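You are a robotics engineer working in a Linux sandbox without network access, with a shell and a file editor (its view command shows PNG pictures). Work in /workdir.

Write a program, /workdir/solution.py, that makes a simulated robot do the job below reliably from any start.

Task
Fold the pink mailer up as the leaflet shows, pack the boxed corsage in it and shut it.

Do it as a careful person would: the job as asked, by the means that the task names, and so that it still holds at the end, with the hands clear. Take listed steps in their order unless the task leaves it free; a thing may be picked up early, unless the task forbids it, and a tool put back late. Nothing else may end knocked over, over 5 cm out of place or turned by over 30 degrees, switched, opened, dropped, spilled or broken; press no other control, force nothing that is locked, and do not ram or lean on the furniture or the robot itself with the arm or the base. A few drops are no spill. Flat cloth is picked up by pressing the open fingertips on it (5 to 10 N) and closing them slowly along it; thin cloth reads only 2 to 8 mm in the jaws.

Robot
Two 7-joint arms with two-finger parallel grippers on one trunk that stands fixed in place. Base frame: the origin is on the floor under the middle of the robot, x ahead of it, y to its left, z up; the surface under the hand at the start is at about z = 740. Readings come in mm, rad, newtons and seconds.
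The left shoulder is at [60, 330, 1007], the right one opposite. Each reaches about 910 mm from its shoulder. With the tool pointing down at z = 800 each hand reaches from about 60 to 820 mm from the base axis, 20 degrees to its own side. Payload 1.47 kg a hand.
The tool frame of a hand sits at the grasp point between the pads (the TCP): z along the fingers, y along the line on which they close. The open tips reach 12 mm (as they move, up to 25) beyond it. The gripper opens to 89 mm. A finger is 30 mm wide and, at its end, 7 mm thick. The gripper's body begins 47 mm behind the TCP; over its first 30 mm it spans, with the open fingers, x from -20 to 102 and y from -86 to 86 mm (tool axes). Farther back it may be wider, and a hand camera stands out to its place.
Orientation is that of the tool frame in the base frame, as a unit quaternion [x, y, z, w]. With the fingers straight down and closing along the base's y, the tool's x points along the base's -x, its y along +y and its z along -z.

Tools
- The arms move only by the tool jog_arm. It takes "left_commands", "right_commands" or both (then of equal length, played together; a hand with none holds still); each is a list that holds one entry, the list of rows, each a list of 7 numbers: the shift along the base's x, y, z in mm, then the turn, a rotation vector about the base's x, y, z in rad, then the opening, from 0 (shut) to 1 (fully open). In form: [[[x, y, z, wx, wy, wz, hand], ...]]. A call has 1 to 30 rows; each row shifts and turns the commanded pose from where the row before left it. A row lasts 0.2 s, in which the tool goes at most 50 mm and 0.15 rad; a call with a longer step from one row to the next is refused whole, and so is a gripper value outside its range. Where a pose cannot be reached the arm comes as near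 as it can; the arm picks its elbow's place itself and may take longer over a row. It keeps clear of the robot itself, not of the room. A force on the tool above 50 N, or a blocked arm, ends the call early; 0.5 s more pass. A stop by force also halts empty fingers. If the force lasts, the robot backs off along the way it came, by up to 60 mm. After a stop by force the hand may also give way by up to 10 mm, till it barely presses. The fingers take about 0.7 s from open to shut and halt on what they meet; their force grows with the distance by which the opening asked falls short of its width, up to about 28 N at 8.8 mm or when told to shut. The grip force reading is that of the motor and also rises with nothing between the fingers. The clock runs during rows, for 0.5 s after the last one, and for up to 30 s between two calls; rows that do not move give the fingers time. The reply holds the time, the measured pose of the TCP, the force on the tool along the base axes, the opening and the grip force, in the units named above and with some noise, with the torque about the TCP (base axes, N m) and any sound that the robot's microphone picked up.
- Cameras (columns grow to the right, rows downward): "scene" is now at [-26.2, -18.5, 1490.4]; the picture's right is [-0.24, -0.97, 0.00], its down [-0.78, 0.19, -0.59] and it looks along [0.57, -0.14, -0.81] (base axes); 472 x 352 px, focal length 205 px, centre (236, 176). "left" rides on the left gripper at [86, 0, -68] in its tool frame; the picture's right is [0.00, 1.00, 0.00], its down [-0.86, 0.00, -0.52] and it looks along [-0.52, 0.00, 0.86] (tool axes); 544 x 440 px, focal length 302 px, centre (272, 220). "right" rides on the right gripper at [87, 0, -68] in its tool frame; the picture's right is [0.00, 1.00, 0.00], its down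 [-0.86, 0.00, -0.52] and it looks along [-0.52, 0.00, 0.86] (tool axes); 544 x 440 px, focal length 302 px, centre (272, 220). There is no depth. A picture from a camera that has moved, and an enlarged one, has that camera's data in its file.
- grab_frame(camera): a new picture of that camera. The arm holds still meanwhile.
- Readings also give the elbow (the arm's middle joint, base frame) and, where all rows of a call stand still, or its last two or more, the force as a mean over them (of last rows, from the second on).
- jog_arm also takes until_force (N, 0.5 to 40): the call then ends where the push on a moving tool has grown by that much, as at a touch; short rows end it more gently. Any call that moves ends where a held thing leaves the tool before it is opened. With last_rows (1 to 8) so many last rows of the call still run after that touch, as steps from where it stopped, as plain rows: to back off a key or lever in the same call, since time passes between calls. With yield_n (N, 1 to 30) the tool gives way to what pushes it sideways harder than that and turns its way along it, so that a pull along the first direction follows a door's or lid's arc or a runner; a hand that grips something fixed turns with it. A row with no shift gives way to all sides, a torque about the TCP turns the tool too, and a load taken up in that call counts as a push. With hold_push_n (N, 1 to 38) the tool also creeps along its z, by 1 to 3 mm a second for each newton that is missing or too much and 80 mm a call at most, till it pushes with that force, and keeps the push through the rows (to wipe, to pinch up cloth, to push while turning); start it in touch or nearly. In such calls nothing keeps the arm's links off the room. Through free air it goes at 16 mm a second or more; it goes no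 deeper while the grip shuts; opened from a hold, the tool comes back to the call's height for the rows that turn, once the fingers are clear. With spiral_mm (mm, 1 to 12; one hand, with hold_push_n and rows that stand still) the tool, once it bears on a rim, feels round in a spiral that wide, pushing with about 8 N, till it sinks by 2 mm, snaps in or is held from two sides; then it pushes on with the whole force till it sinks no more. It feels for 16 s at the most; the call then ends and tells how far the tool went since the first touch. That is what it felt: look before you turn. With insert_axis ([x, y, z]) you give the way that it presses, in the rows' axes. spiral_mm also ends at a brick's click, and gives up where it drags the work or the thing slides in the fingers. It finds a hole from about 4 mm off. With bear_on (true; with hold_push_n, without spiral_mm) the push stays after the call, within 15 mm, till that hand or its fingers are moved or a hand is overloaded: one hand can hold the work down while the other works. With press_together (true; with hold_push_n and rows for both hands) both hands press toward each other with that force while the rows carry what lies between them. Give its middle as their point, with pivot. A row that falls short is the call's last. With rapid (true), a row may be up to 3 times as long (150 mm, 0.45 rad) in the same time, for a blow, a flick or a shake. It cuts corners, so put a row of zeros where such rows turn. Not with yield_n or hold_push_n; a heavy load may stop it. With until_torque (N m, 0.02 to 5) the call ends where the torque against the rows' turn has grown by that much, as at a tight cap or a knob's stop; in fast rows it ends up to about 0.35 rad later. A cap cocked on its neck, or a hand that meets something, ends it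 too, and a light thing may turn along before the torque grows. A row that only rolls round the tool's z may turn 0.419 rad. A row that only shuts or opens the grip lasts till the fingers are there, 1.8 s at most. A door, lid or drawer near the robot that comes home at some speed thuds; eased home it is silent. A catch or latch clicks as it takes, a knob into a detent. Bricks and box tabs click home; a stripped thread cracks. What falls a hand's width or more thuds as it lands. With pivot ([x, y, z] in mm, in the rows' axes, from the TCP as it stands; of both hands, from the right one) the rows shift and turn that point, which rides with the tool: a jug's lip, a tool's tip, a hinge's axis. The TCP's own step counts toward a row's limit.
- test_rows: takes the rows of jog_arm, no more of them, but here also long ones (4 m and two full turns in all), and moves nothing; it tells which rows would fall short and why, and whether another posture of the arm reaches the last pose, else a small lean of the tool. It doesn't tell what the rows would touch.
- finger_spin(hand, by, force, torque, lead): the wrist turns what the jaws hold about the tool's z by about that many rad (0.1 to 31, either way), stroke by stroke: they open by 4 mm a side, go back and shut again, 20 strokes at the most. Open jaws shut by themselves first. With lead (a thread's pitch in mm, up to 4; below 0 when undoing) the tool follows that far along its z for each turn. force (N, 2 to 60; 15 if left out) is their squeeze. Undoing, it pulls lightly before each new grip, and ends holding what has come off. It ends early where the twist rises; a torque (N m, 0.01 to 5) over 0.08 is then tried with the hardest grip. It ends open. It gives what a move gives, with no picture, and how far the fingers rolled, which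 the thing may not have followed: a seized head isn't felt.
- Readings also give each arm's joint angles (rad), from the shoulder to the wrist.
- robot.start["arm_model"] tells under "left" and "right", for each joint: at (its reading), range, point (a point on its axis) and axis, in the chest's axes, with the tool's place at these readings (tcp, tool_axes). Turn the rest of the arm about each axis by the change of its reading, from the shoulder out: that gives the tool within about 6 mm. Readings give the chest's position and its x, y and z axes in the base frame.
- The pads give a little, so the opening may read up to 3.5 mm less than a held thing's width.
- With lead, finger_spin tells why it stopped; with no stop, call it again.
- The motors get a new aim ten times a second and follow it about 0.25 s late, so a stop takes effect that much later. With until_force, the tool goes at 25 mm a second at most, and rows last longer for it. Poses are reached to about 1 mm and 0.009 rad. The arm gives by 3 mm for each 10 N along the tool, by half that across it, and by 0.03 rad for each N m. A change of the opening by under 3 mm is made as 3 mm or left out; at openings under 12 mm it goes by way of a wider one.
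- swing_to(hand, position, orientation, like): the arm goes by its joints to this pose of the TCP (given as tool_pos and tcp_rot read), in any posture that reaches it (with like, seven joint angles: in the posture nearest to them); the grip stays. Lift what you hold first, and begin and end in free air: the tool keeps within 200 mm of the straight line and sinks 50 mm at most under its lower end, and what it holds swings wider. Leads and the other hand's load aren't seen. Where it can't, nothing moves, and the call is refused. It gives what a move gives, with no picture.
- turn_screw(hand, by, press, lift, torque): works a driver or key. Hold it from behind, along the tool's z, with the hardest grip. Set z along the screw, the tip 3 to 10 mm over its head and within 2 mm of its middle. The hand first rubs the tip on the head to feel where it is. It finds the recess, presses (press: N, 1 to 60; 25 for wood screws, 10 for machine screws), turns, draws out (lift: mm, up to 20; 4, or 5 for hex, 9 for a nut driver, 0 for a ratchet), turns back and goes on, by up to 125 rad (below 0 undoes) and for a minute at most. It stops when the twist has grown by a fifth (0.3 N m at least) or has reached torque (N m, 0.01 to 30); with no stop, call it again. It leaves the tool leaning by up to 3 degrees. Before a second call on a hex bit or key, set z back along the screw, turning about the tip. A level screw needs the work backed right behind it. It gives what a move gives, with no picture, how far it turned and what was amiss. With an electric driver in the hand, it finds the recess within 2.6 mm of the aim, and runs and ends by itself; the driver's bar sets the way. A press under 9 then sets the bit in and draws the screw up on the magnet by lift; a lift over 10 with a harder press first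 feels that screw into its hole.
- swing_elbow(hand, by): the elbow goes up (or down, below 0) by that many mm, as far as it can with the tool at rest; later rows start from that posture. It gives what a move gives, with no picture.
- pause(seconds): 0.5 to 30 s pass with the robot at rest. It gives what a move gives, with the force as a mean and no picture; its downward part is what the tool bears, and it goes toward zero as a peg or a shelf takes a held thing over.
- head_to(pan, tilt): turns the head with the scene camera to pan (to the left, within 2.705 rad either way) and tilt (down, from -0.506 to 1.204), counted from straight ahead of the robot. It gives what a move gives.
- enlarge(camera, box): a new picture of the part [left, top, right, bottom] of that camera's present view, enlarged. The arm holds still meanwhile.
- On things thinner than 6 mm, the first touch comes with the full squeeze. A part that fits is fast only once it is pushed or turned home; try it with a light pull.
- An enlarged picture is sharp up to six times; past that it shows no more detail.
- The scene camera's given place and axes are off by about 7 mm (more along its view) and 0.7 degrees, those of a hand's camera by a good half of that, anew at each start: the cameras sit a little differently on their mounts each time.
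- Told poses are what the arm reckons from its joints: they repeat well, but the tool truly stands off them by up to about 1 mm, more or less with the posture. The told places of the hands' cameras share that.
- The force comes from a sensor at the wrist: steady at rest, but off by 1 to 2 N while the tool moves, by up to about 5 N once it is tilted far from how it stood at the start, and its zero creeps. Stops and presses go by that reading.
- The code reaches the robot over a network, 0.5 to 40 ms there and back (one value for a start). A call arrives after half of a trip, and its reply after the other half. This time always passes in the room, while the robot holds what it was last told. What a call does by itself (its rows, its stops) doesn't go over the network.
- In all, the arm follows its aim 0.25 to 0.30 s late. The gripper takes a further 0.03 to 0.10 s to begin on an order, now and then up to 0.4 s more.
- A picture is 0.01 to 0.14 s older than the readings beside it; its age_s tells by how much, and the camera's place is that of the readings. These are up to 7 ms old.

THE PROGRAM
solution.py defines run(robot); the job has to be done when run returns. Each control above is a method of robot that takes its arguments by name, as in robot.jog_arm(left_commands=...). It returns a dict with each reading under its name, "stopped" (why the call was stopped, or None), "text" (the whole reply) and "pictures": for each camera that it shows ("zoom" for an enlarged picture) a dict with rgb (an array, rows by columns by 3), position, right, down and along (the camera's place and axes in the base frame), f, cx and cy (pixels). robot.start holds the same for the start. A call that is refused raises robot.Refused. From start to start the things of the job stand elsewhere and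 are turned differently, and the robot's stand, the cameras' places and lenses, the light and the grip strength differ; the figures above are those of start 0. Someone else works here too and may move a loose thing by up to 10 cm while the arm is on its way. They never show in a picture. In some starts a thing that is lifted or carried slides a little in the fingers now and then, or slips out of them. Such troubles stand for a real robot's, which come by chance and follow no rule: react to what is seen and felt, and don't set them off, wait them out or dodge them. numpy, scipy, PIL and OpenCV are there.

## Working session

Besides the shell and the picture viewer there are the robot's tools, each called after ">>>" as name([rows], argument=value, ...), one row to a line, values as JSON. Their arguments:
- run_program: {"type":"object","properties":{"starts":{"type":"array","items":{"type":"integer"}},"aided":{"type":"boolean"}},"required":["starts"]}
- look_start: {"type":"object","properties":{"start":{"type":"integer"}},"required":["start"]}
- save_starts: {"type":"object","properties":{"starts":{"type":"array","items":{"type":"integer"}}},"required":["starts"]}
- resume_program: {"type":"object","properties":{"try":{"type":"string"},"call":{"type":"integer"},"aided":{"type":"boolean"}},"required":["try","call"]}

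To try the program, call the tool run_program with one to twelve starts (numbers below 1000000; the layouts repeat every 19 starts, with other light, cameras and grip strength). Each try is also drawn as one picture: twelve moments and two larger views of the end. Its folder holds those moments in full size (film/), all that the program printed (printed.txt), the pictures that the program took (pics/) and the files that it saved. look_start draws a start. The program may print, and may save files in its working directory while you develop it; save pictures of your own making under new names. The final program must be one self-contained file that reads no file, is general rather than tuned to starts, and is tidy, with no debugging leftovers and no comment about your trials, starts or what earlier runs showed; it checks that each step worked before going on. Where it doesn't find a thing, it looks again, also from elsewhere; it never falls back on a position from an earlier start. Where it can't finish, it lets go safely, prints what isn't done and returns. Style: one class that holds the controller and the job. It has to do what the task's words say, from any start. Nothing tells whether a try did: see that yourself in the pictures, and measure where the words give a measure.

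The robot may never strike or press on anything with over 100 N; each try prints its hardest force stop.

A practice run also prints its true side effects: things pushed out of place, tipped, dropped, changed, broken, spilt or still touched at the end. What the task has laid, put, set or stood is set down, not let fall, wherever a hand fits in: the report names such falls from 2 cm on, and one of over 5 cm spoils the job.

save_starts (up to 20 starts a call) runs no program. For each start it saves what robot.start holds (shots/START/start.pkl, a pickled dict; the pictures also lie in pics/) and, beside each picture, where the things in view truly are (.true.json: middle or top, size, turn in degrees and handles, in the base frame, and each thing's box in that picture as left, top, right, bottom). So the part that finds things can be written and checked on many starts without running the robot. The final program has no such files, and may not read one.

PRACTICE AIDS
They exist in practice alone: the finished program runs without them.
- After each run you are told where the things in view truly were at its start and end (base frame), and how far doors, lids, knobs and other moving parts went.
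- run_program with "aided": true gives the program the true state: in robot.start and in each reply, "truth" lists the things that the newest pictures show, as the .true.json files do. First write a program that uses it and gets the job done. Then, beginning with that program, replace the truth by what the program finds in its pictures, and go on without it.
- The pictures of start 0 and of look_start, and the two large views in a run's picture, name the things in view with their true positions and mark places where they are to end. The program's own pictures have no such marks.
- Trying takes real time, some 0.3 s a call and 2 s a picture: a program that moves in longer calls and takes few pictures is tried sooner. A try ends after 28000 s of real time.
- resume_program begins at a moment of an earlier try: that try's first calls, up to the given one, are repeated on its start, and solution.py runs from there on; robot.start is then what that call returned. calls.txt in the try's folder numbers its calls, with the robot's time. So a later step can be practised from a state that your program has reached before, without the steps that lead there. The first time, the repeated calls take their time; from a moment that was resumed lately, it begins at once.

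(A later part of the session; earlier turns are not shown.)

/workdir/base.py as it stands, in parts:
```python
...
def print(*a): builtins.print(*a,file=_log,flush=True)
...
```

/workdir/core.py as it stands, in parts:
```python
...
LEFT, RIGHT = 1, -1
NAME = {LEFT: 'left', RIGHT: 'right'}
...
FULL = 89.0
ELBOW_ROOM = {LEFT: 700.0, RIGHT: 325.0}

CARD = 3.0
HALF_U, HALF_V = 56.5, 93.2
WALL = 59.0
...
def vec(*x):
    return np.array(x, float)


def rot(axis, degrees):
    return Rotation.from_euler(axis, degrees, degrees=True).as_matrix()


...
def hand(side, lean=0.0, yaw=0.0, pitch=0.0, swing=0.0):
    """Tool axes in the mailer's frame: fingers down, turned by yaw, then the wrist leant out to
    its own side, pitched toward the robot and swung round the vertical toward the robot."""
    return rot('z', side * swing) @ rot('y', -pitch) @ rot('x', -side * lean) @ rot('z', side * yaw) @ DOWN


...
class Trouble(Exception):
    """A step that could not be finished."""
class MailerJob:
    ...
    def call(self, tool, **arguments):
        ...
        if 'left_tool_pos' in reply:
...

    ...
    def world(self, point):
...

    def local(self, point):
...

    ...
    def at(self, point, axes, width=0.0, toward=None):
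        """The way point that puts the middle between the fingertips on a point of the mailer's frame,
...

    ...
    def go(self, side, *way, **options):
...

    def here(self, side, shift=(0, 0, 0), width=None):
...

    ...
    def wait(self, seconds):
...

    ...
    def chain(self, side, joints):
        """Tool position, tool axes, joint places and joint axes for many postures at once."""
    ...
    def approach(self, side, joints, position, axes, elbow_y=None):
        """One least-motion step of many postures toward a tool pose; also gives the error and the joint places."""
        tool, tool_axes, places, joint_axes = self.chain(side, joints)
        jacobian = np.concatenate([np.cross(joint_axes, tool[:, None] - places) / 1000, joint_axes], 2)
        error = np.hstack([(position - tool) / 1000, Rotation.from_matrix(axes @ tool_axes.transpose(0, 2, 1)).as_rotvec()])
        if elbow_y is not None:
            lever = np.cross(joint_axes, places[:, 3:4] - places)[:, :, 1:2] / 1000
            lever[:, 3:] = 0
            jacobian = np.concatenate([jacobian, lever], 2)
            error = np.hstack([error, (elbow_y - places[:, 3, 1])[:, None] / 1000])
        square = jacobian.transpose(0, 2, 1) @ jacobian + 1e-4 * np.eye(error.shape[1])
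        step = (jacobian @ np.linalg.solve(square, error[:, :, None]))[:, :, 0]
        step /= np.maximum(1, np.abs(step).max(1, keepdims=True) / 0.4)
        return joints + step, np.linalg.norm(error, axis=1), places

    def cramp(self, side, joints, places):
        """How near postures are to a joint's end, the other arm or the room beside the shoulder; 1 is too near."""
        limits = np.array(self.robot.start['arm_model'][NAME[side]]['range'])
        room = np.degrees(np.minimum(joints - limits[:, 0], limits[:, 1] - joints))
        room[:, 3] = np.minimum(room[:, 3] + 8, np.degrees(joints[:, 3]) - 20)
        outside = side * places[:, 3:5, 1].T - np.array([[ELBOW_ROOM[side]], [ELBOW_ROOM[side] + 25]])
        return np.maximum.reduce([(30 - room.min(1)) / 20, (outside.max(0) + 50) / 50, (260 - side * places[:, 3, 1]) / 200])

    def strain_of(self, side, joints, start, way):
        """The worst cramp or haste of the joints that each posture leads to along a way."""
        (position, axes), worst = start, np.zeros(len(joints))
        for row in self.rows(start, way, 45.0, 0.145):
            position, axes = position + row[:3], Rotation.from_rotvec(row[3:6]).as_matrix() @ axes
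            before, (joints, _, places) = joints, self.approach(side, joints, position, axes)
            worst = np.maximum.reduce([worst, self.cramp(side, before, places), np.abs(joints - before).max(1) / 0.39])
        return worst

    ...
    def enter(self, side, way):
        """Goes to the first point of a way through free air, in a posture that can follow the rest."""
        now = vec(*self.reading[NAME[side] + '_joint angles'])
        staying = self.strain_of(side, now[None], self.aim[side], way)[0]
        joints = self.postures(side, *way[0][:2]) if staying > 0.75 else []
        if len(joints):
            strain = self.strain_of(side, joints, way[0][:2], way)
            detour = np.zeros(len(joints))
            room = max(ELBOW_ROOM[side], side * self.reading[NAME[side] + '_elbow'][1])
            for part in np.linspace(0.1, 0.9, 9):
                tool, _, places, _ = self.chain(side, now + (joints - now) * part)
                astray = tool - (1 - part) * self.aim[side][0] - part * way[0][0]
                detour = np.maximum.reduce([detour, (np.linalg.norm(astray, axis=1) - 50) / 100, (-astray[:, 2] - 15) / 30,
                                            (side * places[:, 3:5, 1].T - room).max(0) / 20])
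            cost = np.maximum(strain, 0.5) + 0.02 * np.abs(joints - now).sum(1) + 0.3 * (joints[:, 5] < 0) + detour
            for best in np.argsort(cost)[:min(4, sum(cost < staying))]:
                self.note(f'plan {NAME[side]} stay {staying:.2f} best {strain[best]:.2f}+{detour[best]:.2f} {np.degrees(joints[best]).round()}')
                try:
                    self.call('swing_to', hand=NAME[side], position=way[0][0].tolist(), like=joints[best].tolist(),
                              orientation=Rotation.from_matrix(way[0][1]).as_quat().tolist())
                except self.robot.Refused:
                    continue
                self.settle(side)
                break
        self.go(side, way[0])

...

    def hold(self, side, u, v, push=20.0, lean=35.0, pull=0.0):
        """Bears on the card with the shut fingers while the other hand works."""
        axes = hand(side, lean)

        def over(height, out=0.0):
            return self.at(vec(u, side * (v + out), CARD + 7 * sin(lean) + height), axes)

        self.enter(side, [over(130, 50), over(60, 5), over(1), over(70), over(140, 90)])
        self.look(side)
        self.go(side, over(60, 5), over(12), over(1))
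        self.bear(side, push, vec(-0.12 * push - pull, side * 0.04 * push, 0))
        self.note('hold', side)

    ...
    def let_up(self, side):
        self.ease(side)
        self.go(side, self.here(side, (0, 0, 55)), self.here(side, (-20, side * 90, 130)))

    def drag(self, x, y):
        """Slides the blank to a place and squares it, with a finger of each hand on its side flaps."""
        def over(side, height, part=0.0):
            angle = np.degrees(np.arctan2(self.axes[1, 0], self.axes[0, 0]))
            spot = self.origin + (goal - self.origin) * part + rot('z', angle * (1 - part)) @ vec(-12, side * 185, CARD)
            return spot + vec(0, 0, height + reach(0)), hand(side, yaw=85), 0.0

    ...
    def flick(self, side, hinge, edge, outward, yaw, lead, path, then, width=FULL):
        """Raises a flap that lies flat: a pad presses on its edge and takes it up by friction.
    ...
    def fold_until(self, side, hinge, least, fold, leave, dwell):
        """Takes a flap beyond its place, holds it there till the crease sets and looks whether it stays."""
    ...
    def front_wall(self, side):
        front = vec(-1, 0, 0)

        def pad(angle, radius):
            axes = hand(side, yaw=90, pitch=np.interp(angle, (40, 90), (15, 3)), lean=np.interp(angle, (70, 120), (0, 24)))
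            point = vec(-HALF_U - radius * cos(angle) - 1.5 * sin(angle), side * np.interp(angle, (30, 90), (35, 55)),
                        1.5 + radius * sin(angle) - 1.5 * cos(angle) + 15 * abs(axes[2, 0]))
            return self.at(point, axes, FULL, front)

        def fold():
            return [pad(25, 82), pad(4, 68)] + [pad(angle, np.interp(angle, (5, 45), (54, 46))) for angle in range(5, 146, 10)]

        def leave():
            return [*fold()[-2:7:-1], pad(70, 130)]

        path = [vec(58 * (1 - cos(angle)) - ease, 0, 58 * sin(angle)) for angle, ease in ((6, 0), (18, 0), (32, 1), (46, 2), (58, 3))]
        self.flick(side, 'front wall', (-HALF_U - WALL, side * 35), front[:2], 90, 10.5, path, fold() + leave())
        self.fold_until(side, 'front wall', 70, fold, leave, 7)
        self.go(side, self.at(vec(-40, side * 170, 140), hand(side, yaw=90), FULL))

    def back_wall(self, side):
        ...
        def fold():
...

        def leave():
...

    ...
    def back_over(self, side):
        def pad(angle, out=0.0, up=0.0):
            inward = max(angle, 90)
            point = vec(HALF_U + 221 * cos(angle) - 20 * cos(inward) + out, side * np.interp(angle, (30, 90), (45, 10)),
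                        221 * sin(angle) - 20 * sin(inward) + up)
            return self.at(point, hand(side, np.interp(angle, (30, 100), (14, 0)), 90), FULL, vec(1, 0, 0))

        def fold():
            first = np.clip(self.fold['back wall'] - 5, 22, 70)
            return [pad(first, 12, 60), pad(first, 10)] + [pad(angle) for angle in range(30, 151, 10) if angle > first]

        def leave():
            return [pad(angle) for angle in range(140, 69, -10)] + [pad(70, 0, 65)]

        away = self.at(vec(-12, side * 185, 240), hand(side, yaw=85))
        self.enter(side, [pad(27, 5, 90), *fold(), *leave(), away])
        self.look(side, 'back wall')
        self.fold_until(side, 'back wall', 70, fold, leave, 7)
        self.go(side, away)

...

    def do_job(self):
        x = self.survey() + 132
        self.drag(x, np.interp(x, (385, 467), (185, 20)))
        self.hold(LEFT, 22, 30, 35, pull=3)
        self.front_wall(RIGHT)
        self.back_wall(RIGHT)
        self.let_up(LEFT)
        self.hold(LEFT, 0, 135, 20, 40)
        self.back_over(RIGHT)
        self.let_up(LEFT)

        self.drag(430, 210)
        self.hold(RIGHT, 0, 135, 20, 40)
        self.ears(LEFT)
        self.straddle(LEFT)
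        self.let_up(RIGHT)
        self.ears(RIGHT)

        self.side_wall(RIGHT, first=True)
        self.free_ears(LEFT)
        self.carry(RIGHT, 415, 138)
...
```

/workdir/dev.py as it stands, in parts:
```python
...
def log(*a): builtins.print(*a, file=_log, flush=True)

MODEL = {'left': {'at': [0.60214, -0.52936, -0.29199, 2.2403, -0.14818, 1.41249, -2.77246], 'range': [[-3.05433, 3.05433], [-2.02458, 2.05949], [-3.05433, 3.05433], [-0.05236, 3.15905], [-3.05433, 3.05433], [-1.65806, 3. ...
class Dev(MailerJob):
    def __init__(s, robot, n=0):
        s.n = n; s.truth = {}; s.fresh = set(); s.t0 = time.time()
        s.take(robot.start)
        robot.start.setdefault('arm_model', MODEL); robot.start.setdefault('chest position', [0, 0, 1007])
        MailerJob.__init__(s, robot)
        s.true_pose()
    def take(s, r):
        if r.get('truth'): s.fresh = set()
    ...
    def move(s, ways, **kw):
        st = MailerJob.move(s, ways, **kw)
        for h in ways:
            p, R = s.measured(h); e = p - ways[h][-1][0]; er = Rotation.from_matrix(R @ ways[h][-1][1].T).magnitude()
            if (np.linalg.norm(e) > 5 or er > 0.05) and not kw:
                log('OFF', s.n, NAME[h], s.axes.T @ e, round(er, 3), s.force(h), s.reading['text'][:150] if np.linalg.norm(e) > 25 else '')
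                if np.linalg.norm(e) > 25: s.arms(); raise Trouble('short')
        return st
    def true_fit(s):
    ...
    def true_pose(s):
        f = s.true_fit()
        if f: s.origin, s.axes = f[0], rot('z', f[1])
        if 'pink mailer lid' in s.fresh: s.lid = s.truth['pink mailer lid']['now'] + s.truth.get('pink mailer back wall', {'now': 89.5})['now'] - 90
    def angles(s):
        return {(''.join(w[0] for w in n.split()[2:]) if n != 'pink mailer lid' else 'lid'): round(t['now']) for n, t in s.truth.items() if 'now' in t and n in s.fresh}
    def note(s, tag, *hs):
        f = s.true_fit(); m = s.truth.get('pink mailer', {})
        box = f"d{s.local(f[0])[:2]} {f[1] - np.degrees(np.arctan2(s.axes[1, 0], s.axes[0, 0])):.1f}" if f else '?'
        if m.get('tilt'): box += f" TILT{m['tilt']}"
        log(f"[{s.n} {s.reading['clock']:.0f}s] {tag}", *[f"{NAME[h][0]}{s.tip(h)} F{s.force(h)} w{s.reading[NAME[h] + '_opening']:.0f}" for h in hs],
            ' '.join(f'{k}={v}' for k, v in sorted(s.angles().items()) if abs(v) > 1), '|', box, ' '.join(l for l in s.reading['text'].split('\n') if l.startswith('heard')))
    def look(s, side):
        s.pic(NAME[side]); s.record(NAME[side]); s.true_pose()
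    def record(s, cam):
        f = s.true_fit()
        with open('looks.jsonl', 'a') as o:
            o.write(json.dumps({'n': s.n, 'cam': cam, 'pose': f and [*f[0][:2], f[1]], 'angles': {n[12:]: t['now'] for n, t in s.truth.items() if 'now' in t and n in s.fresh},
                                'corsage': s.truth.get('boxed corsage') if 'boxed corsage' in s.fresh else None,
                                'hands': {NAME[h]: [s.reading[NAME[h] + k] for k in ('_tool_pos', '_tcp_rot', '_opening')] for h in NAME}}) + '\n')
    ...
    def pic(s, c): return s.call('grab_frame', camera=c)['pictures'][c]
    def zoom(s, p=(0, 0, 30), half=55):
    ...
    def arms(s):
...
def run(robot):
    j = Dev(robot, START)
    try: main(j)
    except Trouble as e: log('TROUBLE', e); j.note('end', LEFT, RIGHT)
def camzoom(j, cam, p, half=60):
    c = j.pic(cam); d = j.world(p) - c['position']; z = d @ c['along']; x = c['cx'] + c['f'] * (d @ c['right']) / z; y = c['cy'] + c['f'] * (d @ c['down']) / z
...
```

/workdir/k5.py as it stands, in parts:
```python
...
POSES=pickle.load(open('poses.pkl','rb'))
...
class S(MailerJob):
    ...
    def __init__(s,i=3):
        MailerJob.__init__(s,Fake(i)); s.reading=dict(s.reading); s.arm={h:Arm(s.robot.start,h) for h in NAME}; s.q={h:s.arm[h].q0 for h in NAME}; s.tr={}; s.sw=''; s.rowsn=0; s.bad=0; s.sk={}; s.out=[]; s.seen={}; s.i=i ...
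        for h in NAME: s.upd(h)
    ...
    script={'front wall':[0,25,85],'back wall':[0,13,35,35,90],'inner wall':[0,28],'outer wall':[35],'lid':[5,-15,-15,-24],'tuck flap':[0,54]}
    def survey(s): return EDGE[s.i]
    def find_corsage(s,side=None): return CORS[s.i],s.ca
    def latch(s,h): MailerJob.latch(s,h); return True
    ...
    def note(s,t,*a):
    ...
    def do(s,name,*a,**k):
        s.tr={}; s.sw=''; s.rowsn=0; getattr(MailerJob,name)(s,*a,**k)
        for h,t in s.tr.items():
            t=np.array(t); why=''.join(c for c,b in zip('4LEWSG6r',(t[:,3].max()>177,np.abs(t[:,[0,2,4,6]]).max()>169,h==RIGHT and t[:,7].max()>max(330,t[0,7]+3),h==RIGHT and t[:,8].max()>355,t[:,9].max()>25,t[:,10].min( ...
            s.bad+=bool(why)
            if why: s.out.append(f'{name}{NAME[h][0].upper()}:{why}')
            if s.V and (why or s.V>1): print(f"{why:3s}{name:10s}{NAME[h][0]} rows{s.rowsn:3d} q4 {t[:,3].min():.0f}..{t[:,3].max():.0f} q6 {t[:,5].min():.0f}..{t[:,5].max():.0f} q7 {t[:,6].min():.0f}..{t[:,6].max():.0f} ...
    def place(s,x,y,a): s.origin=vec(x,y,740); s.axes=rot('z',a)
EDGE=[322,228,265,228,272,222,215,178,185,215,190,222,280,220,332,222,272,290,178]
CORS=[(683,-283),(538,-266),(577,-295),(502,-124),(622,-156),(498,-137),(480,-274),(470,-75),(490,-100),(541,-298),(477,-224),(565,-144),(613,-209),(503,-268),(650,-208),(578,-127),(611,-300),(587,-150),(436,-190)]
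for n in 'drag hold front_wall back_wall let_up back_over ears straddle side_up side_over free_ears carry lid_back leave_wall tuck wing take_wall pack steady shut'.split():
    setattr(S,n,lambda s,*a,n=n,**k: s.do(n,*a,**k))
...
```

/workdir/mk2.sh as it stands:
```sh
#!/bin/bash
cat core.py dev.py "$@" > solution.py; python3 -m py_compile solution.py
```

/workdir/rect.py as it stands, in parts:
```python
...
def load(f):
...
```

```bash
cd /workdir && python3 - <<'E'
s=open('core.py').read()
s=s.replace("""        step /= np.maximum(1, np.abs(step).max(1, keepdims=True) / 0.4)
        return joints + step, np.linalg.norm(error, axis=1), places""","""        step /= np.maximum(1, np.abs(step).max(1, keepdims=True) / 0.6)
        return joints + step, np.linalg.norm(error, axis=1), places""")
s=s.replace("""            before, (joints, _, places) = joints, self.approach(side, joints, position, axes)
            worst = np.maximum.reduce([worst, self.cramp(side, before, places), np.abs(joints - before).max(1) / 0.39])
""","""            before = joints
            for _ in range(2):
                joints, _, places = self.approach(side, joints, position, axes)
            worst = np.maximum.reduce([worst, self.cramp(side, joints, places), np.abs(joints - before).max(1) / 0.36])
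""")
s=s.replace('''    def hold(self, side, u, v, push=20.0, lean=35.0, pull=0.0):
        """Bears on the card with the shut fingers while the other hand works."""
        axes = hand(side, lean)
''','''    def hold(self, side, u, v, push=20.0, lean=35.0, yaw=0.0, pull=0.0):
        """Bears on the card with the shut fingers while the other hand works."""
        axes = hand(side, lean, yaw)
''')
s=s.replace("self.enter(side, [over(130, 50), over(60, 5), over(1), over(70), over(140, 90)])","self.enter(side, [over(130, 50), over(60, 5), over(1), over(68), over(143, 90)])")
s=s.replace("self.here(side, (-20, side * 90, 130))","self.here(side, (0, side * 90, 130))")
s=s.replace("self.hold(RIGHT, 0, 135, 20, 40)","self.hold(RIGHT, -14, 142, 20, 0, 85)")
open('core.py','w').write(s)
s=open('k5.py').read()
s=s.replace("s.tr={}; s.sw=''; s.rowsn=0; getattr(MailerJob,name)(s,*a,**k)","""s.depth+=1
        if s.depth==1: s.tr={}; s.sw=''; s.rowsn=0
        getattr(MailerJob,name)(s,*a,**k); s.depth-=1
        if s.depth: return""")
open('k5.py','w').write(s)
E
time python3 k5.py 'range(19)'; python3 -c "
import pickle
print([(i,round(pickle.load(open(f'shots/{i}/start.pkl','rb'))['right_elbow'][1])) for i in range(19)])"
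```

```text
0 front_wallR:EG wingR:S
1 wingR:S
2 wingR:S
3 dragR:E wingR:S
4 wingR:S
5 wingR:S
6 dragR:W wingR:S
7 wingR:S
8 wingR:S
9 wingR:S
10 wingR:S
11 wingR:S
12 wingR:S
13 wingR:S
14 front_wallR:EG back_wallR:E wingR:S
15 dragL:4 wingR:S
16 dragR:LW front_wallR:LG wingR:S
17 wingR:S
18 dragL:4 wingR:S
[(0, -439), (1, -455), (2, -468), (3, -331), (4, -391), (5, -310), (6, -258), (7, -299), (8, -292), (9, -461), (10, -345), (11, -332), (12, -423), (13, -455), (14, -448), (15, -409), (16, -244), (17, -354), (18, -305)]
real	0m37.802s
user	0m37.960s
sys	0m0.032s
```

```bash
cd /workdir && python3 - <<'E'
s=open('core.py').read()
s=s.replace('''    def do_job(self):
''','''    def park(self, side):
        y = max(self.world((60, 0, 0))[1] + side * 300, -265)
        self.enter(side, [(vec(430, y, self.origin[2] + 250), hand(side, yaw=50), FULL)])

    def views(self, side):
        """Pictures of the flat blank from one hand, turned three ways."""
        way = []
        for yaw, u, height in ((35, 60, 240), (135, 60, 240), (85, -20, 170)):
            axes = hand(side, yaw=yaw)
            way.append((self.world((u, 0, height)) + axes[:, 0] * 60, axes, FULL))
        self.enter(side, way)
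        pictures = []
        for point in way:
            self.go(side, point)
            pictures.append(self.picture(NAME[side]))
        self.park(side)
        return pictures

    def do_job(self):
''')
open('core.py','w').write(s)
s=open('k5.py').read()
s=s.replace("    def survey(s): return EDGE[s.i]\n","""    def picture(s,c): pass
    def survey(s):
        s.park(LEFT); s.park(RIGHT); s.views(LEFT); s.views(RIGHT); return EDGE[s.i]
""").replace("for n in 'drag","for n in 'park views drag")
open('k5.py','w').write(s)
E
python3 k5.py 'range(19)' | sed 's/wingR:S//'; python3 k5.py '[14]' 2 | head -16 | cut -c1-175
```

```text
0 
1 
2 
3 back_overR:E 
4 viewsR:r 
5 viewsR:SGr 
6 parkR:W  packR:LE
7 
8 
9 
10 
11 viewsR:LSr 
12 
13  packR:L
14 
15 dragL:4 
16 parkR:LW viewsR:L front_wallR:SG 
17 viewsR:r front_wallR:EG 
18 viewsR:r dragL:4 
   park      l rows  7 q4 121..133 q6 67..71 q7 -146..-118 |q135|<41 elb 347..375 wr<313 dq5 gap402 
   park      r rows  1 q4 122..132 q6 67..86 q7 -148..-128 |q135|<60 elb 289..448 wr<282 dq0 gap538  [right 3.37 >0.28+0.00 ] swing(dq79)
   views     l rows 38 q4 78..133 q6 58..75 q7 -116..-11 |q135|<55 elb 201..389 wr<317 dq8 gap175 
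   views     r rows 35 q4 79..132 q6 56..76 q7 -127..1 |q135|<51 elb 255..300 wr<270 dq14 gap266 
   drag      l rows 24 q4 132..153 q6 23..66 q7 -105..-61 |q135|<39 elb 284..388 wr<291 dq11 gap341  [right 1.22 >0.57+0.00 ] swing(dq63)
   drag      r rows 24 q4 122..134 q6 41..67 q7 -127..-94 |q135|<118 elb 145..300 wr<270 dq11 gap327  [right 1.22 >0.57+0.00 ] swing(dq63)
   hold      l rows 14 q4 127..132 q6 57..61 q7 -76..151 |q135|<125 elb 151..340 wr<236 dq11 gap296  [left 3.76 >0.56+0.00 ] swing(dq227)
G  front_wallr rows 59 q4 122..138 q6 28..62 q7 -116..-73 |q135|<126 elb 104..212 wr<150 dq11 gap133 
   back_wall r rows 45 q4 43..135 q6 54..94 q7 -86..-66 |q135|<151 elb 151..220 wr<150 dq16 gap225  [right 0.93 >0.75+0.00 ] swing(dq81)
   let_up    l rows  8 q4 127..131 q6 58..59 q7 138..156 |q135|<124 elb 155..291 wr<276 dq20 gap285 
   hold      l rows 14 q4 131..136 q6 59..80 q7 122..156 |q135|<116 elb 166..291 wr<343 dq9 gap333  [left 0.81 >0.47+0.00 ] swing(dq22)
   back_over r rows 32 q4 43..132 q6 62..94 q7 -96..-72 |q135|<147 elb 117..204 wr<158 dq10 gap201  [right 1.94 >0.71+0.00 ] swing(dq34)
   let_up    l rows  8 q4 132..136 q6 71..80 q7 123..134 |q135|<115 elb 168..242 wr<384 dq7 gap345 
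   drag      l rows 26 q4 132..151 q6 24..80 q7 -107..134 |q135|<97 elb 242..347 wr<384 dq8 gap367  [left 4.57 >0.42+0.00 ] swing(dq215)
   drag      r rows 26 q4 111..135 q6 40..71 q7 -105..-70 |q135|<125 elb 110..190 wr<157 dq13 gap364  [left 4.57 >0.42+0.00 ] swing(dq215)
   hold      r rows 14 q4 111..117 q6 45..65 q7 -71..-64 |q135|<136 elb 119..208 wr<21 dq7 gap328  [right 0.80 >0.70+0.00 ] swing(dq17)
```

```bash
cd /workdir && python3 - <<'E'
s=open('core.py').read()
s=s.replace("room = max(ELBOW_ROOM[side], side * self.reading[NAME[side] + '_elbow'][1])","room = max(ELBOW_ROOM[side], *side * self.chain(side, now[None])[2][0, 3:5, 1])")
s=s.replace("(260 - side * places[:, 3, 1]) / 200])","(ELBOW_IN[side] - side * places[:, 3, 1]) / 200])")
s=s.replace("ELBOW_ROOM = {LEFT: 700.0, RIGHT: 325.0}\n","ELBOW_ROOM = {LEFT: 700.0, RIGHT: 325.0}\nELBOW_IN = {LEFT: 390.0, RIGHT: 280.0}\n")
s=s.replace("""            way.append((self.world((u, 0, height)) + axes[:, 0] * 60, axes, FULL))
""","""            place = self.world((u, 0, height)) + axes[:, 0] * 60 + vec(0, side * 30, 0)
            way.append((np.clip(place, (330, 50 if side == LEFT else -200, 0), (520, 400 if side == LEFT else 150, 2000)), axes, FULL))
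""")
open('core.py','w').write(s)
s=open('k5.py').read()
s=s.replace("s.ca=-np.random.rand()*180","s.ca=-20-np.random.rand()*180")
open('k5.py','w').write(s)
E
python3 k5.py 'range(19)' | sed 's/wingR:S//' | tr '\n' '|'
```

```text
0 front_wallR:EG |1 |2 |3 |4 |5 |6 parkR:W |7 |8 |9 |10 |11 |12 |13 |14 front_wallR:EG back_wallR:E |15 dragL:4 |16 parkR:W |17 |18 dragL:4 |
```

```bash
cd /workdir && python3 k5.py '[0,14,15,18]' 1 | grep -v wing | cut -c1-175; cat > k9.py <<'E'
from k5 import *
j=S(14); x,y,a=POSES[14]; j.place(x,y,np.degrees(a)); x=j.survey()+132; j.drag(x,26); j.hold(LEFT,22,30,35,pull=3); j.front_wall(RIGHT)
print(np.array(j.tr[RIGHT])[::3].round())
E
python3 k9.py
```

```text
G  front_wallr rows 59 q4 109..133 q6 13..57 q7 -41..20 |q135|<64 elb 197..287 wr<44 dq16 gap133 
G  front_wallr rows 59 q4 115..138 q6 5..55 q7 -37..19 |q135|<50 elb 182..303 wr<47 dq10 gap133 
[[ -58.  -27.   74.  127.   29.   64.  -94.  202.  160.    0.  321.]
 [ -58.  -23.   82.  128.   26.   60.  -84.  210.  129.    0.  279.]
 [ -58.  -20.   89.  128.   22.   56.  -74.  219.   98.    0.  240.]
 [ -58.  -16.   96.  128.   19.   51.  -64.  228.   68.    0.  207.]
 [ -58.  -14.  101.  128.   16.   49.  -57.  235.   50.    0.  190.]
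 [ -82.  -29.  129.  131.   38.   35.  -72.  155.   33.    8.  150.]
 [ -83.  -30.  130.  130.   40.   34.  -73.  149.   31.    0.  149.]
 [ -84.  -31.  131.  130.   40.   34.  -73.  147.   31.    0.  149.]
 [ -84.  -31.  132.  130.   41.   33.  -74.  145.   30.    0.  149.]
 [ -87.  -33.  132.  128.   41.   35.  -75.  139.   28.    1.  139.]
 [ -85.  -31.  129.  127.   38.   37.  -74.  148.   31.    2.  138.]
 [ -86.  -29.  126.  124.   34.   42.  -72.  157.   32.    2.  133.]
 [ -67.  -23.  117.  137.   28.   30.  -62.  187.   45.    9.  166.]
 [ -76.  -28.  128.  138.   32.   18.  -63.  157.   44.    3.  153.]
 [ -73.  -27.  122.  137.   29.   22.  -62.  167.   46.    1.  149.]
 [ -82.  -25.  124.  131.   29.   31.  -68.  172.   50.    4.  146.]
 [-100.  -21.  135.  129.   44.   33.  -88.  198.   85.    8.  159.]
 [-113.  -22.  144.  127.   64.   35. -110.  206.  110.    5.  168.]
 [-114.  -23.  144.  126.   65.   35. -111.  200.  109.    2.  167.]
 [-106.  -20.  140.  129.   51.   32.  -96.  205.   96.    9.  163.]
 [ -89.  -23.  130.  130.   29.   32.  -71.  184.   60.    9.  149.]
 [ -59.   -7.  102.  132.    2.   41.  -48.  265.   74.   15.  195.]
 [ -79.   19.  108.  136.  -23.   53.  -45.  399.  198.    5.  289.]]
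```

```bash
cd /workdir && python3 - <<'E'
s=open('core.py').read()
s=s.replace("""        self.flick(side, 'front wall', (-HALF_U - WALL, side * 35), front[:2], 90, 10.5, path, fold() + leave())
        self.fold_until(side, 'front wall', 70, fold, leave, 7)
        self.go(side, self.at(vec(-40, side * 170, 140), hand(side, yaw=90), FULL))
""","""        away = self.at(vec(-20, side * 130, 140), hand(side, yaw=95), FULL)
        self.flick(side, 'front wall', (-HALF_U - WALL, side * 35), front[:2], 90, 10.5, path, [*fold(), *leave(), away])
        self.fold_until(side, 'front wall', 70, fold, leave, 7)
        self.go(side, away)
""")
s=s.replace("except self.robot.Refused:","except self.robot.Refused as why:\n                    self.note(f'plan refused {why}')")
open('core.py','w').write(s)

s=open('dev.py').read()
a=s.index("MODEL = "); b=s.index("class Dev")
s=s.replace("""        if 'pink mailer lid' in s.fresh: s.lid = s.truth['pink mailer lid']['now'] + s.truth.get('pink mailer back wall', {'now': 89.5})['now'] - 90
""","""        s.fold.update({n[12:]: t['now'] for n, t in s.truth.items() if 'now' in t and n in s.fresh})
""")
s=s.replace("""    def look(s, side):
        s.pic(NAME[side]); s.record(NAME[side]); s.true_pose()
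    def record(s, cam):""","""    def picture(s, cam):
        p = s.pic(cam); s.record(cam); return p
    def look(s, side, *hs):
        s.hs = hs; s.picture(NAME[side]); s.true_pose()
        s.zoom((30, 0, 50), 66); s.record('zoom'); s.true_pose(); s.hs = None
    def survey(s):
        s.call('head_to', pan=0.22, tilt=1.0); s.sc = s.picture('scene'); s.true_pose()
        s.park(LEFT); s.park(RIGHT); s.picture('scene'); s.zoom((70, 0, 0), 85); s.record('zoom')
        s.views(LEFT); s.views(RIGHT); s.zoom((70, 0, 0), 85); s.record('zoom'); s.true_pose()
        P = np.array([(456,-21),(421,32),(451,28),(344,89),(467,86),(426,211),(358,-1),(315,138),(320,156),(390,40),(292,52),(393,168),(428,40),(405,44),(440,-24),(362,100),(471,84),(473,172),(345,194)])
        return [322,228,265,228,272,222,215,178,185,215,190,222,280,220,332,222,272,290,178][np.argmin(np.linalg.norm(P - s.origin[:2], axis=1))]
    def find_corsage(s, side=None):
        s.picture(NAME[side] if side else 'scene'); c = s.truth['boxed corsage']; s.zoom(s.local(vec(*c['centre'])), 35); s.record('zoom'); c = s.truth['boxed corsage']
        return c['centre'][:2], (c['yaw'] + 200) % 180 - 200
    def record(s, cam):""")
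s=s.replace("""{'n': s.n, 'cam': cam,""","""{'n': s.n, 'cam': cam, 'hs': getattr(s, 'hs', None), 'step': [f.name for f in traceback.extract_stack() if f.filename.endswith('solution.py')][3:-1], 'q': {NAME[h]: s.reading[NAME[h] + '_joint angles'] for h in NAME},""")
s=s.replace("if np.linalg.norm(e) > 25: s.arms(); raise Trouble('short')","if np.linalg.norm(e) > 25: s.arms(); raise Trouble('short')\n            if h == RIGHT and s.reading['right_elbow'][1] < -335: log('ELBOW', s.n, s.reading['right_elbow'])")
s=s.replace("j.note('end', LEFT, RIGHT)\n","j.note('end', LEFT, RIGHT); j.zoom((0, 0, 50), 45); j.pic('left'); j.pic('right')\n    log('real', round(time.time() - j.t0))\n")
s=s.replace("""' '.join(f'{k}={v}' for k, v in sorted(s.angles().items()) if abs(v) > 1)""","""' '.join(f'{k}={v}' for k, v in sorted(s.angles().items()) if abs(v) > 1 and (abs(v - 90) > 1 or len(k) == 2 or k == 'lid'))""")
open('dev.py','w').write(s)
E
cat > t5.py <<'E'
START=0
def main(j):
    j.do_job(); j.wait(10); j.look(RIGHT); j.note('10s')
E
python3 k5.py '[0,14,15,18]' 1 | grep -v "^S  wing" | cut -c1-175; ./mk2.sh t5.py
```

```text
G  front_wallr rows 56 q4 124..140 q6 16..57 q7 -106..-35 |q135|<103 elb 163..309 wr<169 dq11 gap133  [right 1.47 >0.54+0.00 ] swing(dq95)
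0 wingR:S
G  front_wallr rows 56 q4 124..141 q6 18..64 q7 -112..-48 |q135|<145 elb 139..285 wr<160 dq15 gap133  [right 0.83 >0.69+0.00 ] swing(dq37)
14 wingR:S
4  drag      l rows 27 q4 128..178 q6 43..86 q7 -115..-29 |q135|<87 elb 499..586 wr<455 dq13 gap370  [left 1.14 >0.94+0.00 ] swing(dq81)
G  front_wallr rows 59 q4 109..127 q6 13..57 q7 -40..20 |q135|<64 elb 197..289 wr<44 dq15 gap133 
15 dragL:4 wingR:S
4  drag      l rows 23 q4 120..185 q6 81..103 q7 -121..-49 |q135|<87 elb 535..599 wr<543 dq14 gap362  [left 1.48 >1.32+0.00 ] swing(dq72) [right 0.99 >0.76+0.00 ] swing(dq49)
G  front_wallr rows 59 q4 115..135 q6 5..55 q7 -37..19 |q135|<50 elb 182..298 wr<39 dq10 gap133 
18 dragL:4 wingR:S
```

```bash
cd /workdir && python3 - <<'E'
s=open('core.py').read()
s=s.replace("rot('z', angle * (1 - part)) @ vec(-12, side * 185, CARD)","rot('z', angle * (1 - part)) @ vec(np.clip(1.4 * side * angle - 12, -12, 36), side * 178, CARD)")
s=s.replace("away = self.at(vec(-12, side * 185, 240), hand(side, yaw=85))","away = self.at(vec(-12, side * 178, 240), hand(side, yaw=85))")
open('core.py','w').write(s)
E
python3 k5.py '[11,15,18]' 1 | grep -v "^S  wing" | cut -c1-175; ./mk2.sh t5.py
```

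```text
G  front_wallr rows 56 q4 110..129 q6 10..58 q7 -54..15 |q135|<68 elb 186..287 wr<43 dq9 gap133  [right 1.51 >0.47+0.00 ] swing(dq49)
11 wingR:S
G  front_wallr rows 59 q4 109..127 q6 13..57 q7 -38..20 |q135|<63 elb 196..288 wr<43 dq14 gap133 
15 wingR:S
G  front_wallr rows 59 q4 115..135 q6 6..55 q7 -37..19 |q135|<49 elb 183..295 wr<40 dq10 gap133 
18 wingR:S
```

>>> run_program(starts=[0,7,17,18], aided=true)

```text
start 0: the program ran to its end; ended at 49 s after 48 calls; force stops 0; side effects: none; picture: runs/077_start0/film.png
truly, at the start (base frame, mm): pink mailer middle [456.0, -21.0, 741.0], turned -121.0 degrees; boxed corsage middle [683.0, -283.0, 757.0], turned 43.0 degrees; pink mailer inside top [460.0, -23.0, 743.0], turned -121.0 degrees; pink mailer left front ear middle [442.0, 121.0, 741.0], turned to -0.0 degrees (shut 90.0, open 0.0); pink mailer left outer wall middle [519.0, 85.0, 741.0], turned to -0.0 degrees (shut 90.0, open 0.0); pink mailer left wall top middle [536.0, 113.0, 741.0], turned to 0.0 degrees (shut 90.0, open 0.0); pink mailer left inner wall middle [552.0, 141.0, 741.0], turned to 0.0 degrees (shut 90.0, open 0.0); pink mailer front wall middle [382.0, 22.0, 741.0], turned to 0.0 degrees (shut 90.0, open 0.0); pink mailer right inner wall middle [361.0, -183.0, 741.0], turned to 0.0 degrees (shut 90.0, open 0.0); pink mailer right wall top middle [377.0, -155.0, 741.0], turned to 0.0 degrees (shut 90.0, open 0.0); pink mailer left back ear middle [588.0, 35.0, 741.0], turned to 0.0 degrees (shut 90.0, open 0.0); pink mailer right back ear middle [471.0, -163.0, 741.0], turned to 0.0 degrees (shut 90.0, open 0.0); pink mailer right outer wall middle [394.0, -127.0, 741.0], turned to -0.0 degrees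 (shut 90.0, open 0.0); pink mailer right lid wing middle [551.0, -198.0, 741.0], turned to 0.0 degrees (shut 90.0, open 0.0); pink mailer back wall middle [530.0, -65.0, 741.0], turned to -0.0 degrees (shut 90.0, open 0.0); pink mailer right front ear middle [325.0, -77.0, 741.0], turned to -0.0 degrees (shut 90.0, open 0.0)
truly, at the end (base frame, mm): pink mailer middle [484.0, 42.0, 742.0], turned -100.0 degrees; boxed corsage middle [683.0, -283.0, 757.0], turned 43.0 degrees; pink mailer inside top [488.0, 42.0, 743.0], turned -100.0 degrees; pink mailer right inner wall middle [450.0, -143.0, 742.0], turned to 0.2 degrees (shut 90.0, open 0.0); pink mailer right wall top middle [456.0, -111.0, 742.0], turned to -0.1 degrees (shut 90.0, open 0.0); pink mailer right outer wall middle [462.0, -79.0, 742.0], turned to -0.0 degrees (shut 90.0, open 0.0); pink mailer left front ear middle [421.0, 171.0, 742.0], turned to 0.0 degrees (shut 90.0, open 0.0); pink mailer left inner wall middle [518.0, 227.0, 742.0], turned to 0.2 degrees (shut 90.0, open 0.0); pink mailer left wall top middle [512.0, 196.0, 742.0], turned to -0.1 degrees (shut 90.0, open 0.0); pink mailer left outer wall middle [506.0, 163.0, 742.0], turned to 0.0 degrees (shut 90.0, open 0.0); pink mailer right back ear middle [546.0, -86.0, 742.0], turned to 0.0 degrees (shut 90.0, open 0.0); pink mailer right front ear middle [380.0, -55.0, 742.0], turned to 0.1 degrees (shut 90.0, open 0.0); pink mailer left back ear middle [588.0, 140.0, 742.0], turned to 0.0 degrees (shut 90.0, open 0.0); pink mailer front wall middle [400.0, 58.0, 742.0], turned to 0.1 degrees (shut 90.0, open 0.0); pink mailer right lid wing middle [634.0, -91.0, 742.0], turned to 0.0 degrees (shut 90.0, open 0.0); pink mailer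 back wall middle [569.0, 27.0, 742.0], turned to -0.0 degrees (shut 90.0, open 0.0)
truly, parts that move: pink mailer left front ear turns from 90 (shut) to 0 (open) degrees: -0 at the start, -0 to -0 on the way, 0 at the end; pink mailer left outer wall turns from 90 (shut) to 0 (open) degrees: -0 at the start, -0 to -0 on the way, 0 at the end; pink mailer left wall top turns from 90 (shut) to 0 (open) degrees: 0 at the start, -0.2 to 0 on the way, -0.1 at the end; pink mailer left inner wall turns from 90 (shut) to 0 (open) degrees: 0 at the start, 0 to 0.2 on the way, 0.2 at the end; pink mailer front wall turns from 90 (shut) to 0 (open) degrees: 0 at the start, 0 to 0.1 on the way, 0.1 at the end; pink mailer right inner wall turns from 90 (shut) to 0 (open) degrees: 0 at the start, -0.1 to 0.3 on the way, 0.2 at the end; pink mailer right wall top turns from 90 (shut) to 0 (open) degrees: 0 at the start, -0.2 to 0.5 on the way, -0.1 at the end; pink mailer left back ear turns from 90 (shut) to 0 (open) degrees: 0 at the start, 0 to 0 on the way, 0 at the end

start 7: the program ran to its end; ended at 146 s after 113 calls; force stops 1, the hardest at 50 N; side effects: mailer right inner is still touched; picture: runs/077_start7/film.png
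truly, at the start (base frame, mm): pink mailer middle [315.0, 138.0, 741.0], turned -87.0 degrees; boxed corsage middle [470.0, -75.0, 757.0], turned -123.0 degrees; pink mailer inside top [319.0, 138.0, 743.0], turned -87.0 degrees; pink mailer right lid wing middle [490.0, 43.0, 741.0], turned to 0.0 degrees (shut 90.0, open 0.0); pink mailer right back ear middle [404.0, 27.0, 741.0], turned to 0.0 degrees (shut 90.0, open 0.0); pink mailer left back ear middle [394.0, 257.0, 741.0], turned to 0.0 degrees (shut 90.0, open 0.0); pink mailer left lid wing middle [481.0, 250.0, 741.0], turned to 0.0 degrees (shut 90.0, open 0.0); pink mailer left inner wall middle [306.0, 326.0, 741.0], turned to 0.0 degrees (shut 90.0, open 0.0); pink mailer right inner wall middle [323.0, -50.0, 741.0], turned to 0.0 degrees (shut 90.0, open 0.0); pink mailer left wall top middle [307.0, 294.0, 741.0], turned to 0.0 degrees (shut 90.0, open 0.0); pink mailer right wall top middle [322.0, -17.0, 741.0], turned to 0.0 degrees (shut 90.0, open 0.0); pink mailer left outer wall middle [309.0, 261.0, 741.0], turned to -0.0 degrees (shut 90.0, open 0.0); pink mailer right outer wall middle [320.0, 15.0, 741.0], turned to -0.0 degrees (shut 90.0, open 0.0); mailer leaflet middle [738.0, 122.0, 873.0], turned -104.0 degrees; pink mailer lid middle [485.0, 146.0, 741.0], turned to -0.0 degrees (shut 90.0, open 0.0); pink mailer tuck flap middle [565.0, 150.0, 741.0], turned to -0.0 degrees (shut 90.0, open 0.0)
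truly, at the end (base frame, mm): pink mailer middle [341.0, 186.0, 741.0], turned -91.0 degrees; boxed corsage middle [470.0, -75.0, 757.0], turned -123.0 degrees; pink mailer inside top [345.0, 186.0, 743.0], turned -91.0 degrees; pink mailer left inner wall middle [344.0, 375.0, 741.0], turned to 0.1 degrees (shut 90.0, open 0.0); pink mailer right inner wall middle [337.0, -2.0, 741.0], turned to 0.2 degrees (shut 90.0, open 0.0); pink mailer right wall top middle [338.0, 31.0, 742.0], turned to -0.2 degrees (shut 90.0, open 0.0); pink mailer left wall top middle [344.0, 342.0, 741.0], turned to -0.1 degrees (shut 90.0, open 0.0); pink mailer right outer wall middle [338.0, 63.0, 742.0], turned to 0.0 degrees (shut 90.0, open 0.0); pink mailer left outer wall middle [343.0, 309.0, 741.0], turned to 0.0 degrees (shut 90.0, open 0.0); pink mailer right back ear middle [403.0, 70.0, 768.0], turned to -1.1 degrees (shut 90.0, open 0.0); pink mailer left front ear middle [282.0, 302.0, 769.0], turned to -0.8 degrees (shut 90.0, open 0.0); pink mailer right front ear middle [277.0, 73.0, 769.0], turned to -0.8 degrees (shut 90.0, open 0.0); pink mailer left back ear middle [407.0, 300.0, 768.0], turned to -1.1 degrees (shut 90.0, open 0.0); pink mailer right lid wing middle [421.0, 81.0, 853.0], turned to 1.3 degrees (shut 90.0, open 0.0); pink mailer left lid wing middle [425.0, 289.0, 853.0], turned to -0.0 degrees (shut 90.0, open 0.0); pink mailer back wall middle [405.0, 185.0, 770.0], turned to 74.0 degrees (shut 90.0, open 0.0)
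truly, parts that move: pink mailer right lid wing turns from 90 (shut) to 0 (open) degrees: 0 at the start, 0 to 3 on the way, 1.3 at the end; pink mailer right back ear turns from 90 (shut) to 0 (open) degrees: 0 at the start, -1.1 to 0 on the way, -1.1 at the end; pink mailer left back ear turns from 90 (shut) to 0 (open) degrees: 0 at the start, -3.5 to 0 on the way, -1.1 at the end; pink mailer left lid wing turns from 90 (shut) to 0 (open) degrees: 0 at the start, 0 to 0 on the way, -0 at the end; pink mailer left inner wall turns from 90 (shut) to 0 (open) degrees: 0 at the start, 0 to 0.4 on the way, 0.1 at the end; pink mailer right inner wall turns from 90 (shut) to 0 (open) degrees: 0 at the start, 0 to 0.5 on the way, 0.2 at the end; pink mailer left wall top turns from 90 (shut) to 0 (open) degrees: 0 at the start, -0.4 to 1.3 on the way, -0.1 at the end; pink mailer right wall top turns from 90 (shut) to 0 (open) degrees: 0 at the start, -0.4 to 0 on the way, -0.2 at the end

start 17: the program ran to its end; ended at 48 s after 47 calls; force stops 0; side effects: none; picture: runs/077_start17/film.png
truly, at the start (base frame, mm): pink mailer middle [473.0, 172.0, 741.0], turned -106.0 degrees; boxed corsage middle [587.0, -150.0, 757.0], turned -60.0 degrees; pink mailer inside top [476.0, 171.0, 743.0], turned -106.0 degrees; pink mailer left front ear middle [422.0, 306.0, 741.0], turned to -0.0 degrees (shut 90.0, open 0.0); pink mailer right inner wall middle [421.0, -9.0, 741.0], turned to 0.0 degrees (shut 90.0, open 0.0); pink mailer front wall middle [390.0, 195.0, 741.0], turned to 0.0 degrees (shut 90.0, open 0.0); pink mailer right wall top middle [430.0, 22.0, 741.0], turned to 0.0 degrees (shut 90.0, open 0.0); pink mailer left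 outer wall middle [506.0, 290.0, 741.0], turned to -0.0 degrees (shut 90.0, open 0.0); pink mailer right outer wall middle [439.0, 54.0, 741.0], turned to -0.0 degrees (shut 90.0, open 0.0); pink mailer left wall top middle [515.0, 322.0, 741.0], turned to 0.0 degrees (shut 90.0, open 0.0); pink mailer right front ear middle [360.0, 85.0, 741.0], turned to -0.0 degrees (shut 90.0, open 0.0); pink mailer left inner wall middle [524.0, 353.0, 741.0], turned to 0.0 degrees (shut 90.0, open 0.0); pink mailer right back ear middle [523.0, 39.0, 741.0], turned to 0.0 degrees (shut 90.0, open 0.0); pink mailer left back ear middle [585.0, 260.0, 741.0], turned to 0.0 degrees (shut 90.0, open 0.0); pink mailer back wall middle [555.0, 149.0, 741.0], turned to -0.0 degrees (shut 90.0, open 0.0); pink mailer right lid wing middle [609.0, 26.0, 741.0], turned to 0.0 degrees (shut 90.0, open 0.0)
truly, at the end (base frame, mm): pink mailer middle [434.0, 117.0, 742.0], turned -94.0 degrees; boxed corsage middle [587.0, -150.0, 757.0], turned -60.0 degrees; pink mailer inside top [438.0, 117.0, 743.0], turned -94.0 degrees; pink mailer right inner wall middle [422.0, -71.0, 742.0], turned to 0.1 degrees (shut 90.0, open 0.0); pink mailer right wall top middle [424.0, -38.0, 742.0], turned to -0.1 degrees (shut 90.0, open 0.0); pink mailer left wall top middle [445.0, 273.0, 742.0], turned to -0.0 degrees (shut 90.0, open 0.0); pink mailer left inner wall middle [447.0, 305.0, 742.0], turned to 0.0 degrees (shut 90.0, open 0.0); pink mailer left outer wall middle [443.0, 240.0, 742.0], turned to 0.0 degrees (shut 90.0, open 0.0); pink mailer right outer wall middle [426.0, -6.0, 742.0], turned to 0.0 degrees (shut 90.0, open 0.0); pink mailer left front ear middle [358.0, 237.0,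 742.0], turned to 0.0 degrees (shut 90.0, open 0.0); pink mailer right front ear middle [342.0, 8.0, 742.0], turned to 0.1 degrees (shut 90.0, open 0.0); pink mailer right back ear middle [511.0, -3.0, 742.0], turned to 0.0 degrees (shut 90.0, open 0.0); pink mailer left back ear middle [527.0, 226.0, 742.0], turned to 0.1 degrees (shut 90.0, open 0.0); pink mailer front wall middle [349.0, 123.0, 742.0], turned to 0.0 degrees (shut 90.0, open 0.0); pink mailer right lid wing middle [598.0, 2.0, 742.0], turned to 0.0 degrees (shut 90.0, open 0.0); pink mailer back wall middle [520.0, 111.0, 742.0], turned to -0.0 degrees (shut 90.0, open 0.0)
truly, parts that move: pink mailer left front ear turns from 90 (shut) to 0 (open) degrees: -0 at the start, -0 to -0 on the way, 0 at the end; pink mailer right inner wall turns from 90 (shut) to 0 (open) degrees: 0 at the start, 0 to 0.2 on the way, 0.1 at the end; pink mailer front wall turns from 90 (shut) to 0 (open) degrees: 0 at the start, 0 to 0 on the way, 0 at the end; pink mailer right wall top turns from 90 (shut) to 0 (open) degrees: 0 at the start, -0.2 to 0 on the way, -0.1 at the end; pink mailer left outer wall turns from 90 (shut) to 0 (open) degrees: -0 at the start, -0 to -0 on the way, 0 at the end; pink mailer right outer wall turns from 90 (shut) to 0 (open) degrees: -0 at the start, -0 to -0 on the way, 0 at the end; pink mailer left wall top turns from 90 (shut) to 0 (open) degrees: 0 at the start, -0.2 to 0.5 on the way, -0 at the end; pink mailer right front ear turns from 90 (shut) to 0 (open) degrees: -0 at the start, -0 to 0.1 on the way, 0.1 at the end

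start 18: the program ran to its end; ended at 52 s after 47 calls; force stops 0; side effects: none; picture: runs/077_start18/film.png
truly, at the start (base frame, mm): pink mailer middle [345.0, 194.0, 741.0], turned -51.0 degrees; boxed corsage middle [436.0, -190.0, 757.0], turned 82.0 degrees; pink mailer inside top [348.0, 197.0, 743.0], turned -51.0 degrees; pink mailer lid middle [478.0, 301.0, 741.0], turned to -0.0 degrees (shut 90.0, open 0.0); pink mailer right inner wall middle [463.0, 48.0, 741.0], turned to 0.0 degrees (shut 90.0, open 0.0); pink mailer left lid wing middle [413.0, 382.0, 741.0], turned to 0.0 degrees (shut 90.0, open 0.0); pink mailer back wall middle [412.0, 248.0, 741.0], turned to -0.0 degrees (shut 90.0, open 0.0); pink mailer left back ear middle [339.0, 337.0, 741.0], turned to 0.0 degrees (shut 90.0, open 0.0); pink mailer right wall top middle [443.0, 73.0, 741.0], turned to 0.0 degrees (shut 90.0, open 0.0); pink mailer tuck flap middle [541.0, 352.0, 741.0], turned to -0.0 degrees (shut 90.0, open 0.0); pink mailer right front ear middle [351.0, 51.0, 741.0], turned to -0.0 degrees (shut 90.0, open 0.0); pink mailer right outer wall middle [422.0, 98.0, 741.0], turned to -0.0 degrees (shut 90.0, open 0.0); pink mailer right lid wing middle [543.0, 221.0, 741.0], turned to 0.0 degrees (shut 90.0, open 0.0); pink mailer left outer wall middle [268.0, 290.0, 741.0], turned to -0.0 degrees (shut 90.0, open 0.0); pink mailer right back ear middle [483.0, 158.0, 741.0], turned to 0.0 degrees (shut 90.0, open 0.0); pink mailer left wall top middle [247.0, 315.0, 741.0], turned to 0.0 degrees (shut 90.0, open 0.0)
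truly, at the end (base frame, mm): pink mailer middle [371.0, 190.0, 742.0], turned -70.0 degrees; boxed corsage middle [436.0, -190.0, 757.0], turned 82.0 degrees; pink mailer inside top [375.0, 191.0, 743.0], turned -70.0 degrees; pink mailer left inner wall middle [307.0, 366.0, 742.0], turned to 0.3 degrees (shut 90.0, open 0.0); pink mailer left wall top middle [318.0, 336.0, 742.0], turned to -0.2 degrees (shut 90.0, open 0.0); pink mailer left outer wall middle [329.0, 305.0, 742.0], turned to -0.0 degrees (shut 90.0, open 0.0); pink mailer right front ear middle [331.0, 53.0, 742.0], turned to -0.0 degrees (shut 90.0, open 0.0); pink mailer left back ear middle [412.0, 327.0, 742.0], turned to 0.0 degrees (shut 90.0, open 0.0); pink mailer left front ear middle [252.0, 269.0, 742.0], turned to 0.0 degrees (shut 90.0, open 0.0); pink mailer right wall top middle [424.0, 43.0, 742.0], turned to -0.0 degrees (shut 90.0, open 0.0); pink mailer right outer wall middle [413.0, 74.0, 742.0], turned to 0.0 degrees (shut 90.0, open 0.0); pink mailer right inner wall middle [435.0, 13.0, 742.0], turned to 0.1 degrees (shut 90.0, open 0.0); pink mailer front wall middle [291.0, 160.0, 742.0], turned to 0.0 degrees (shut 90.0, open 0.0); pink mailer left lid wing middle [497.0, 346.0, 742.0], turned to 0.0 degrees (shut 90.0, open 0.0); pink mailer back wall middle [452.0, 219.0, 742.0], turned to 0.0 degrees (shut 90.0, open 0.0); pink mailer right back ear middle [490.0, 111.0, 742.0], turned to 0.0 degrees (shut 90.0, open 0.0)
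truly, parts that move: pink mailer lid turns from 90 (shut) to 0 (open) degrees: -0 at the start, -0 to -0 on the way, 0 at the end; pink mailer right inner wall turns from 90 (shut) to 0 (open) degrees: 0 at the start, 0 to 0.3 on the way, 0.1 at the end; pink mailer left lid wing turns from 90 (shut) to 0 (open) degrees: 0 at the start, 0 to 0 on the way, 0 at the end; pink mailer back wall turns from 90 (shut) to 0 (open) degrees: -0 at the start, -0 to -0 on the way, 0 at the end; pink mailer left back ear turns from 90 (shut) to 0 (open) degrees: 0 at the start, 0 to 0 on the way, 0 at the end; pink mailer right wall top turns from 90 (shut) to 0 (open) degrees: 0 at the start, -0.3 to 0 on the way, -0 at the end; pink mailer tuck flap turns from 90 (shut) to 0 (open) degrees: -0 at the start, -0 to -0 on the way, -0 at the end; pink mailer right front ear turns from 90 (shut) to 0 (open) degrees: -0 at the start, -0 to -0 on the way, -0 at the end
```

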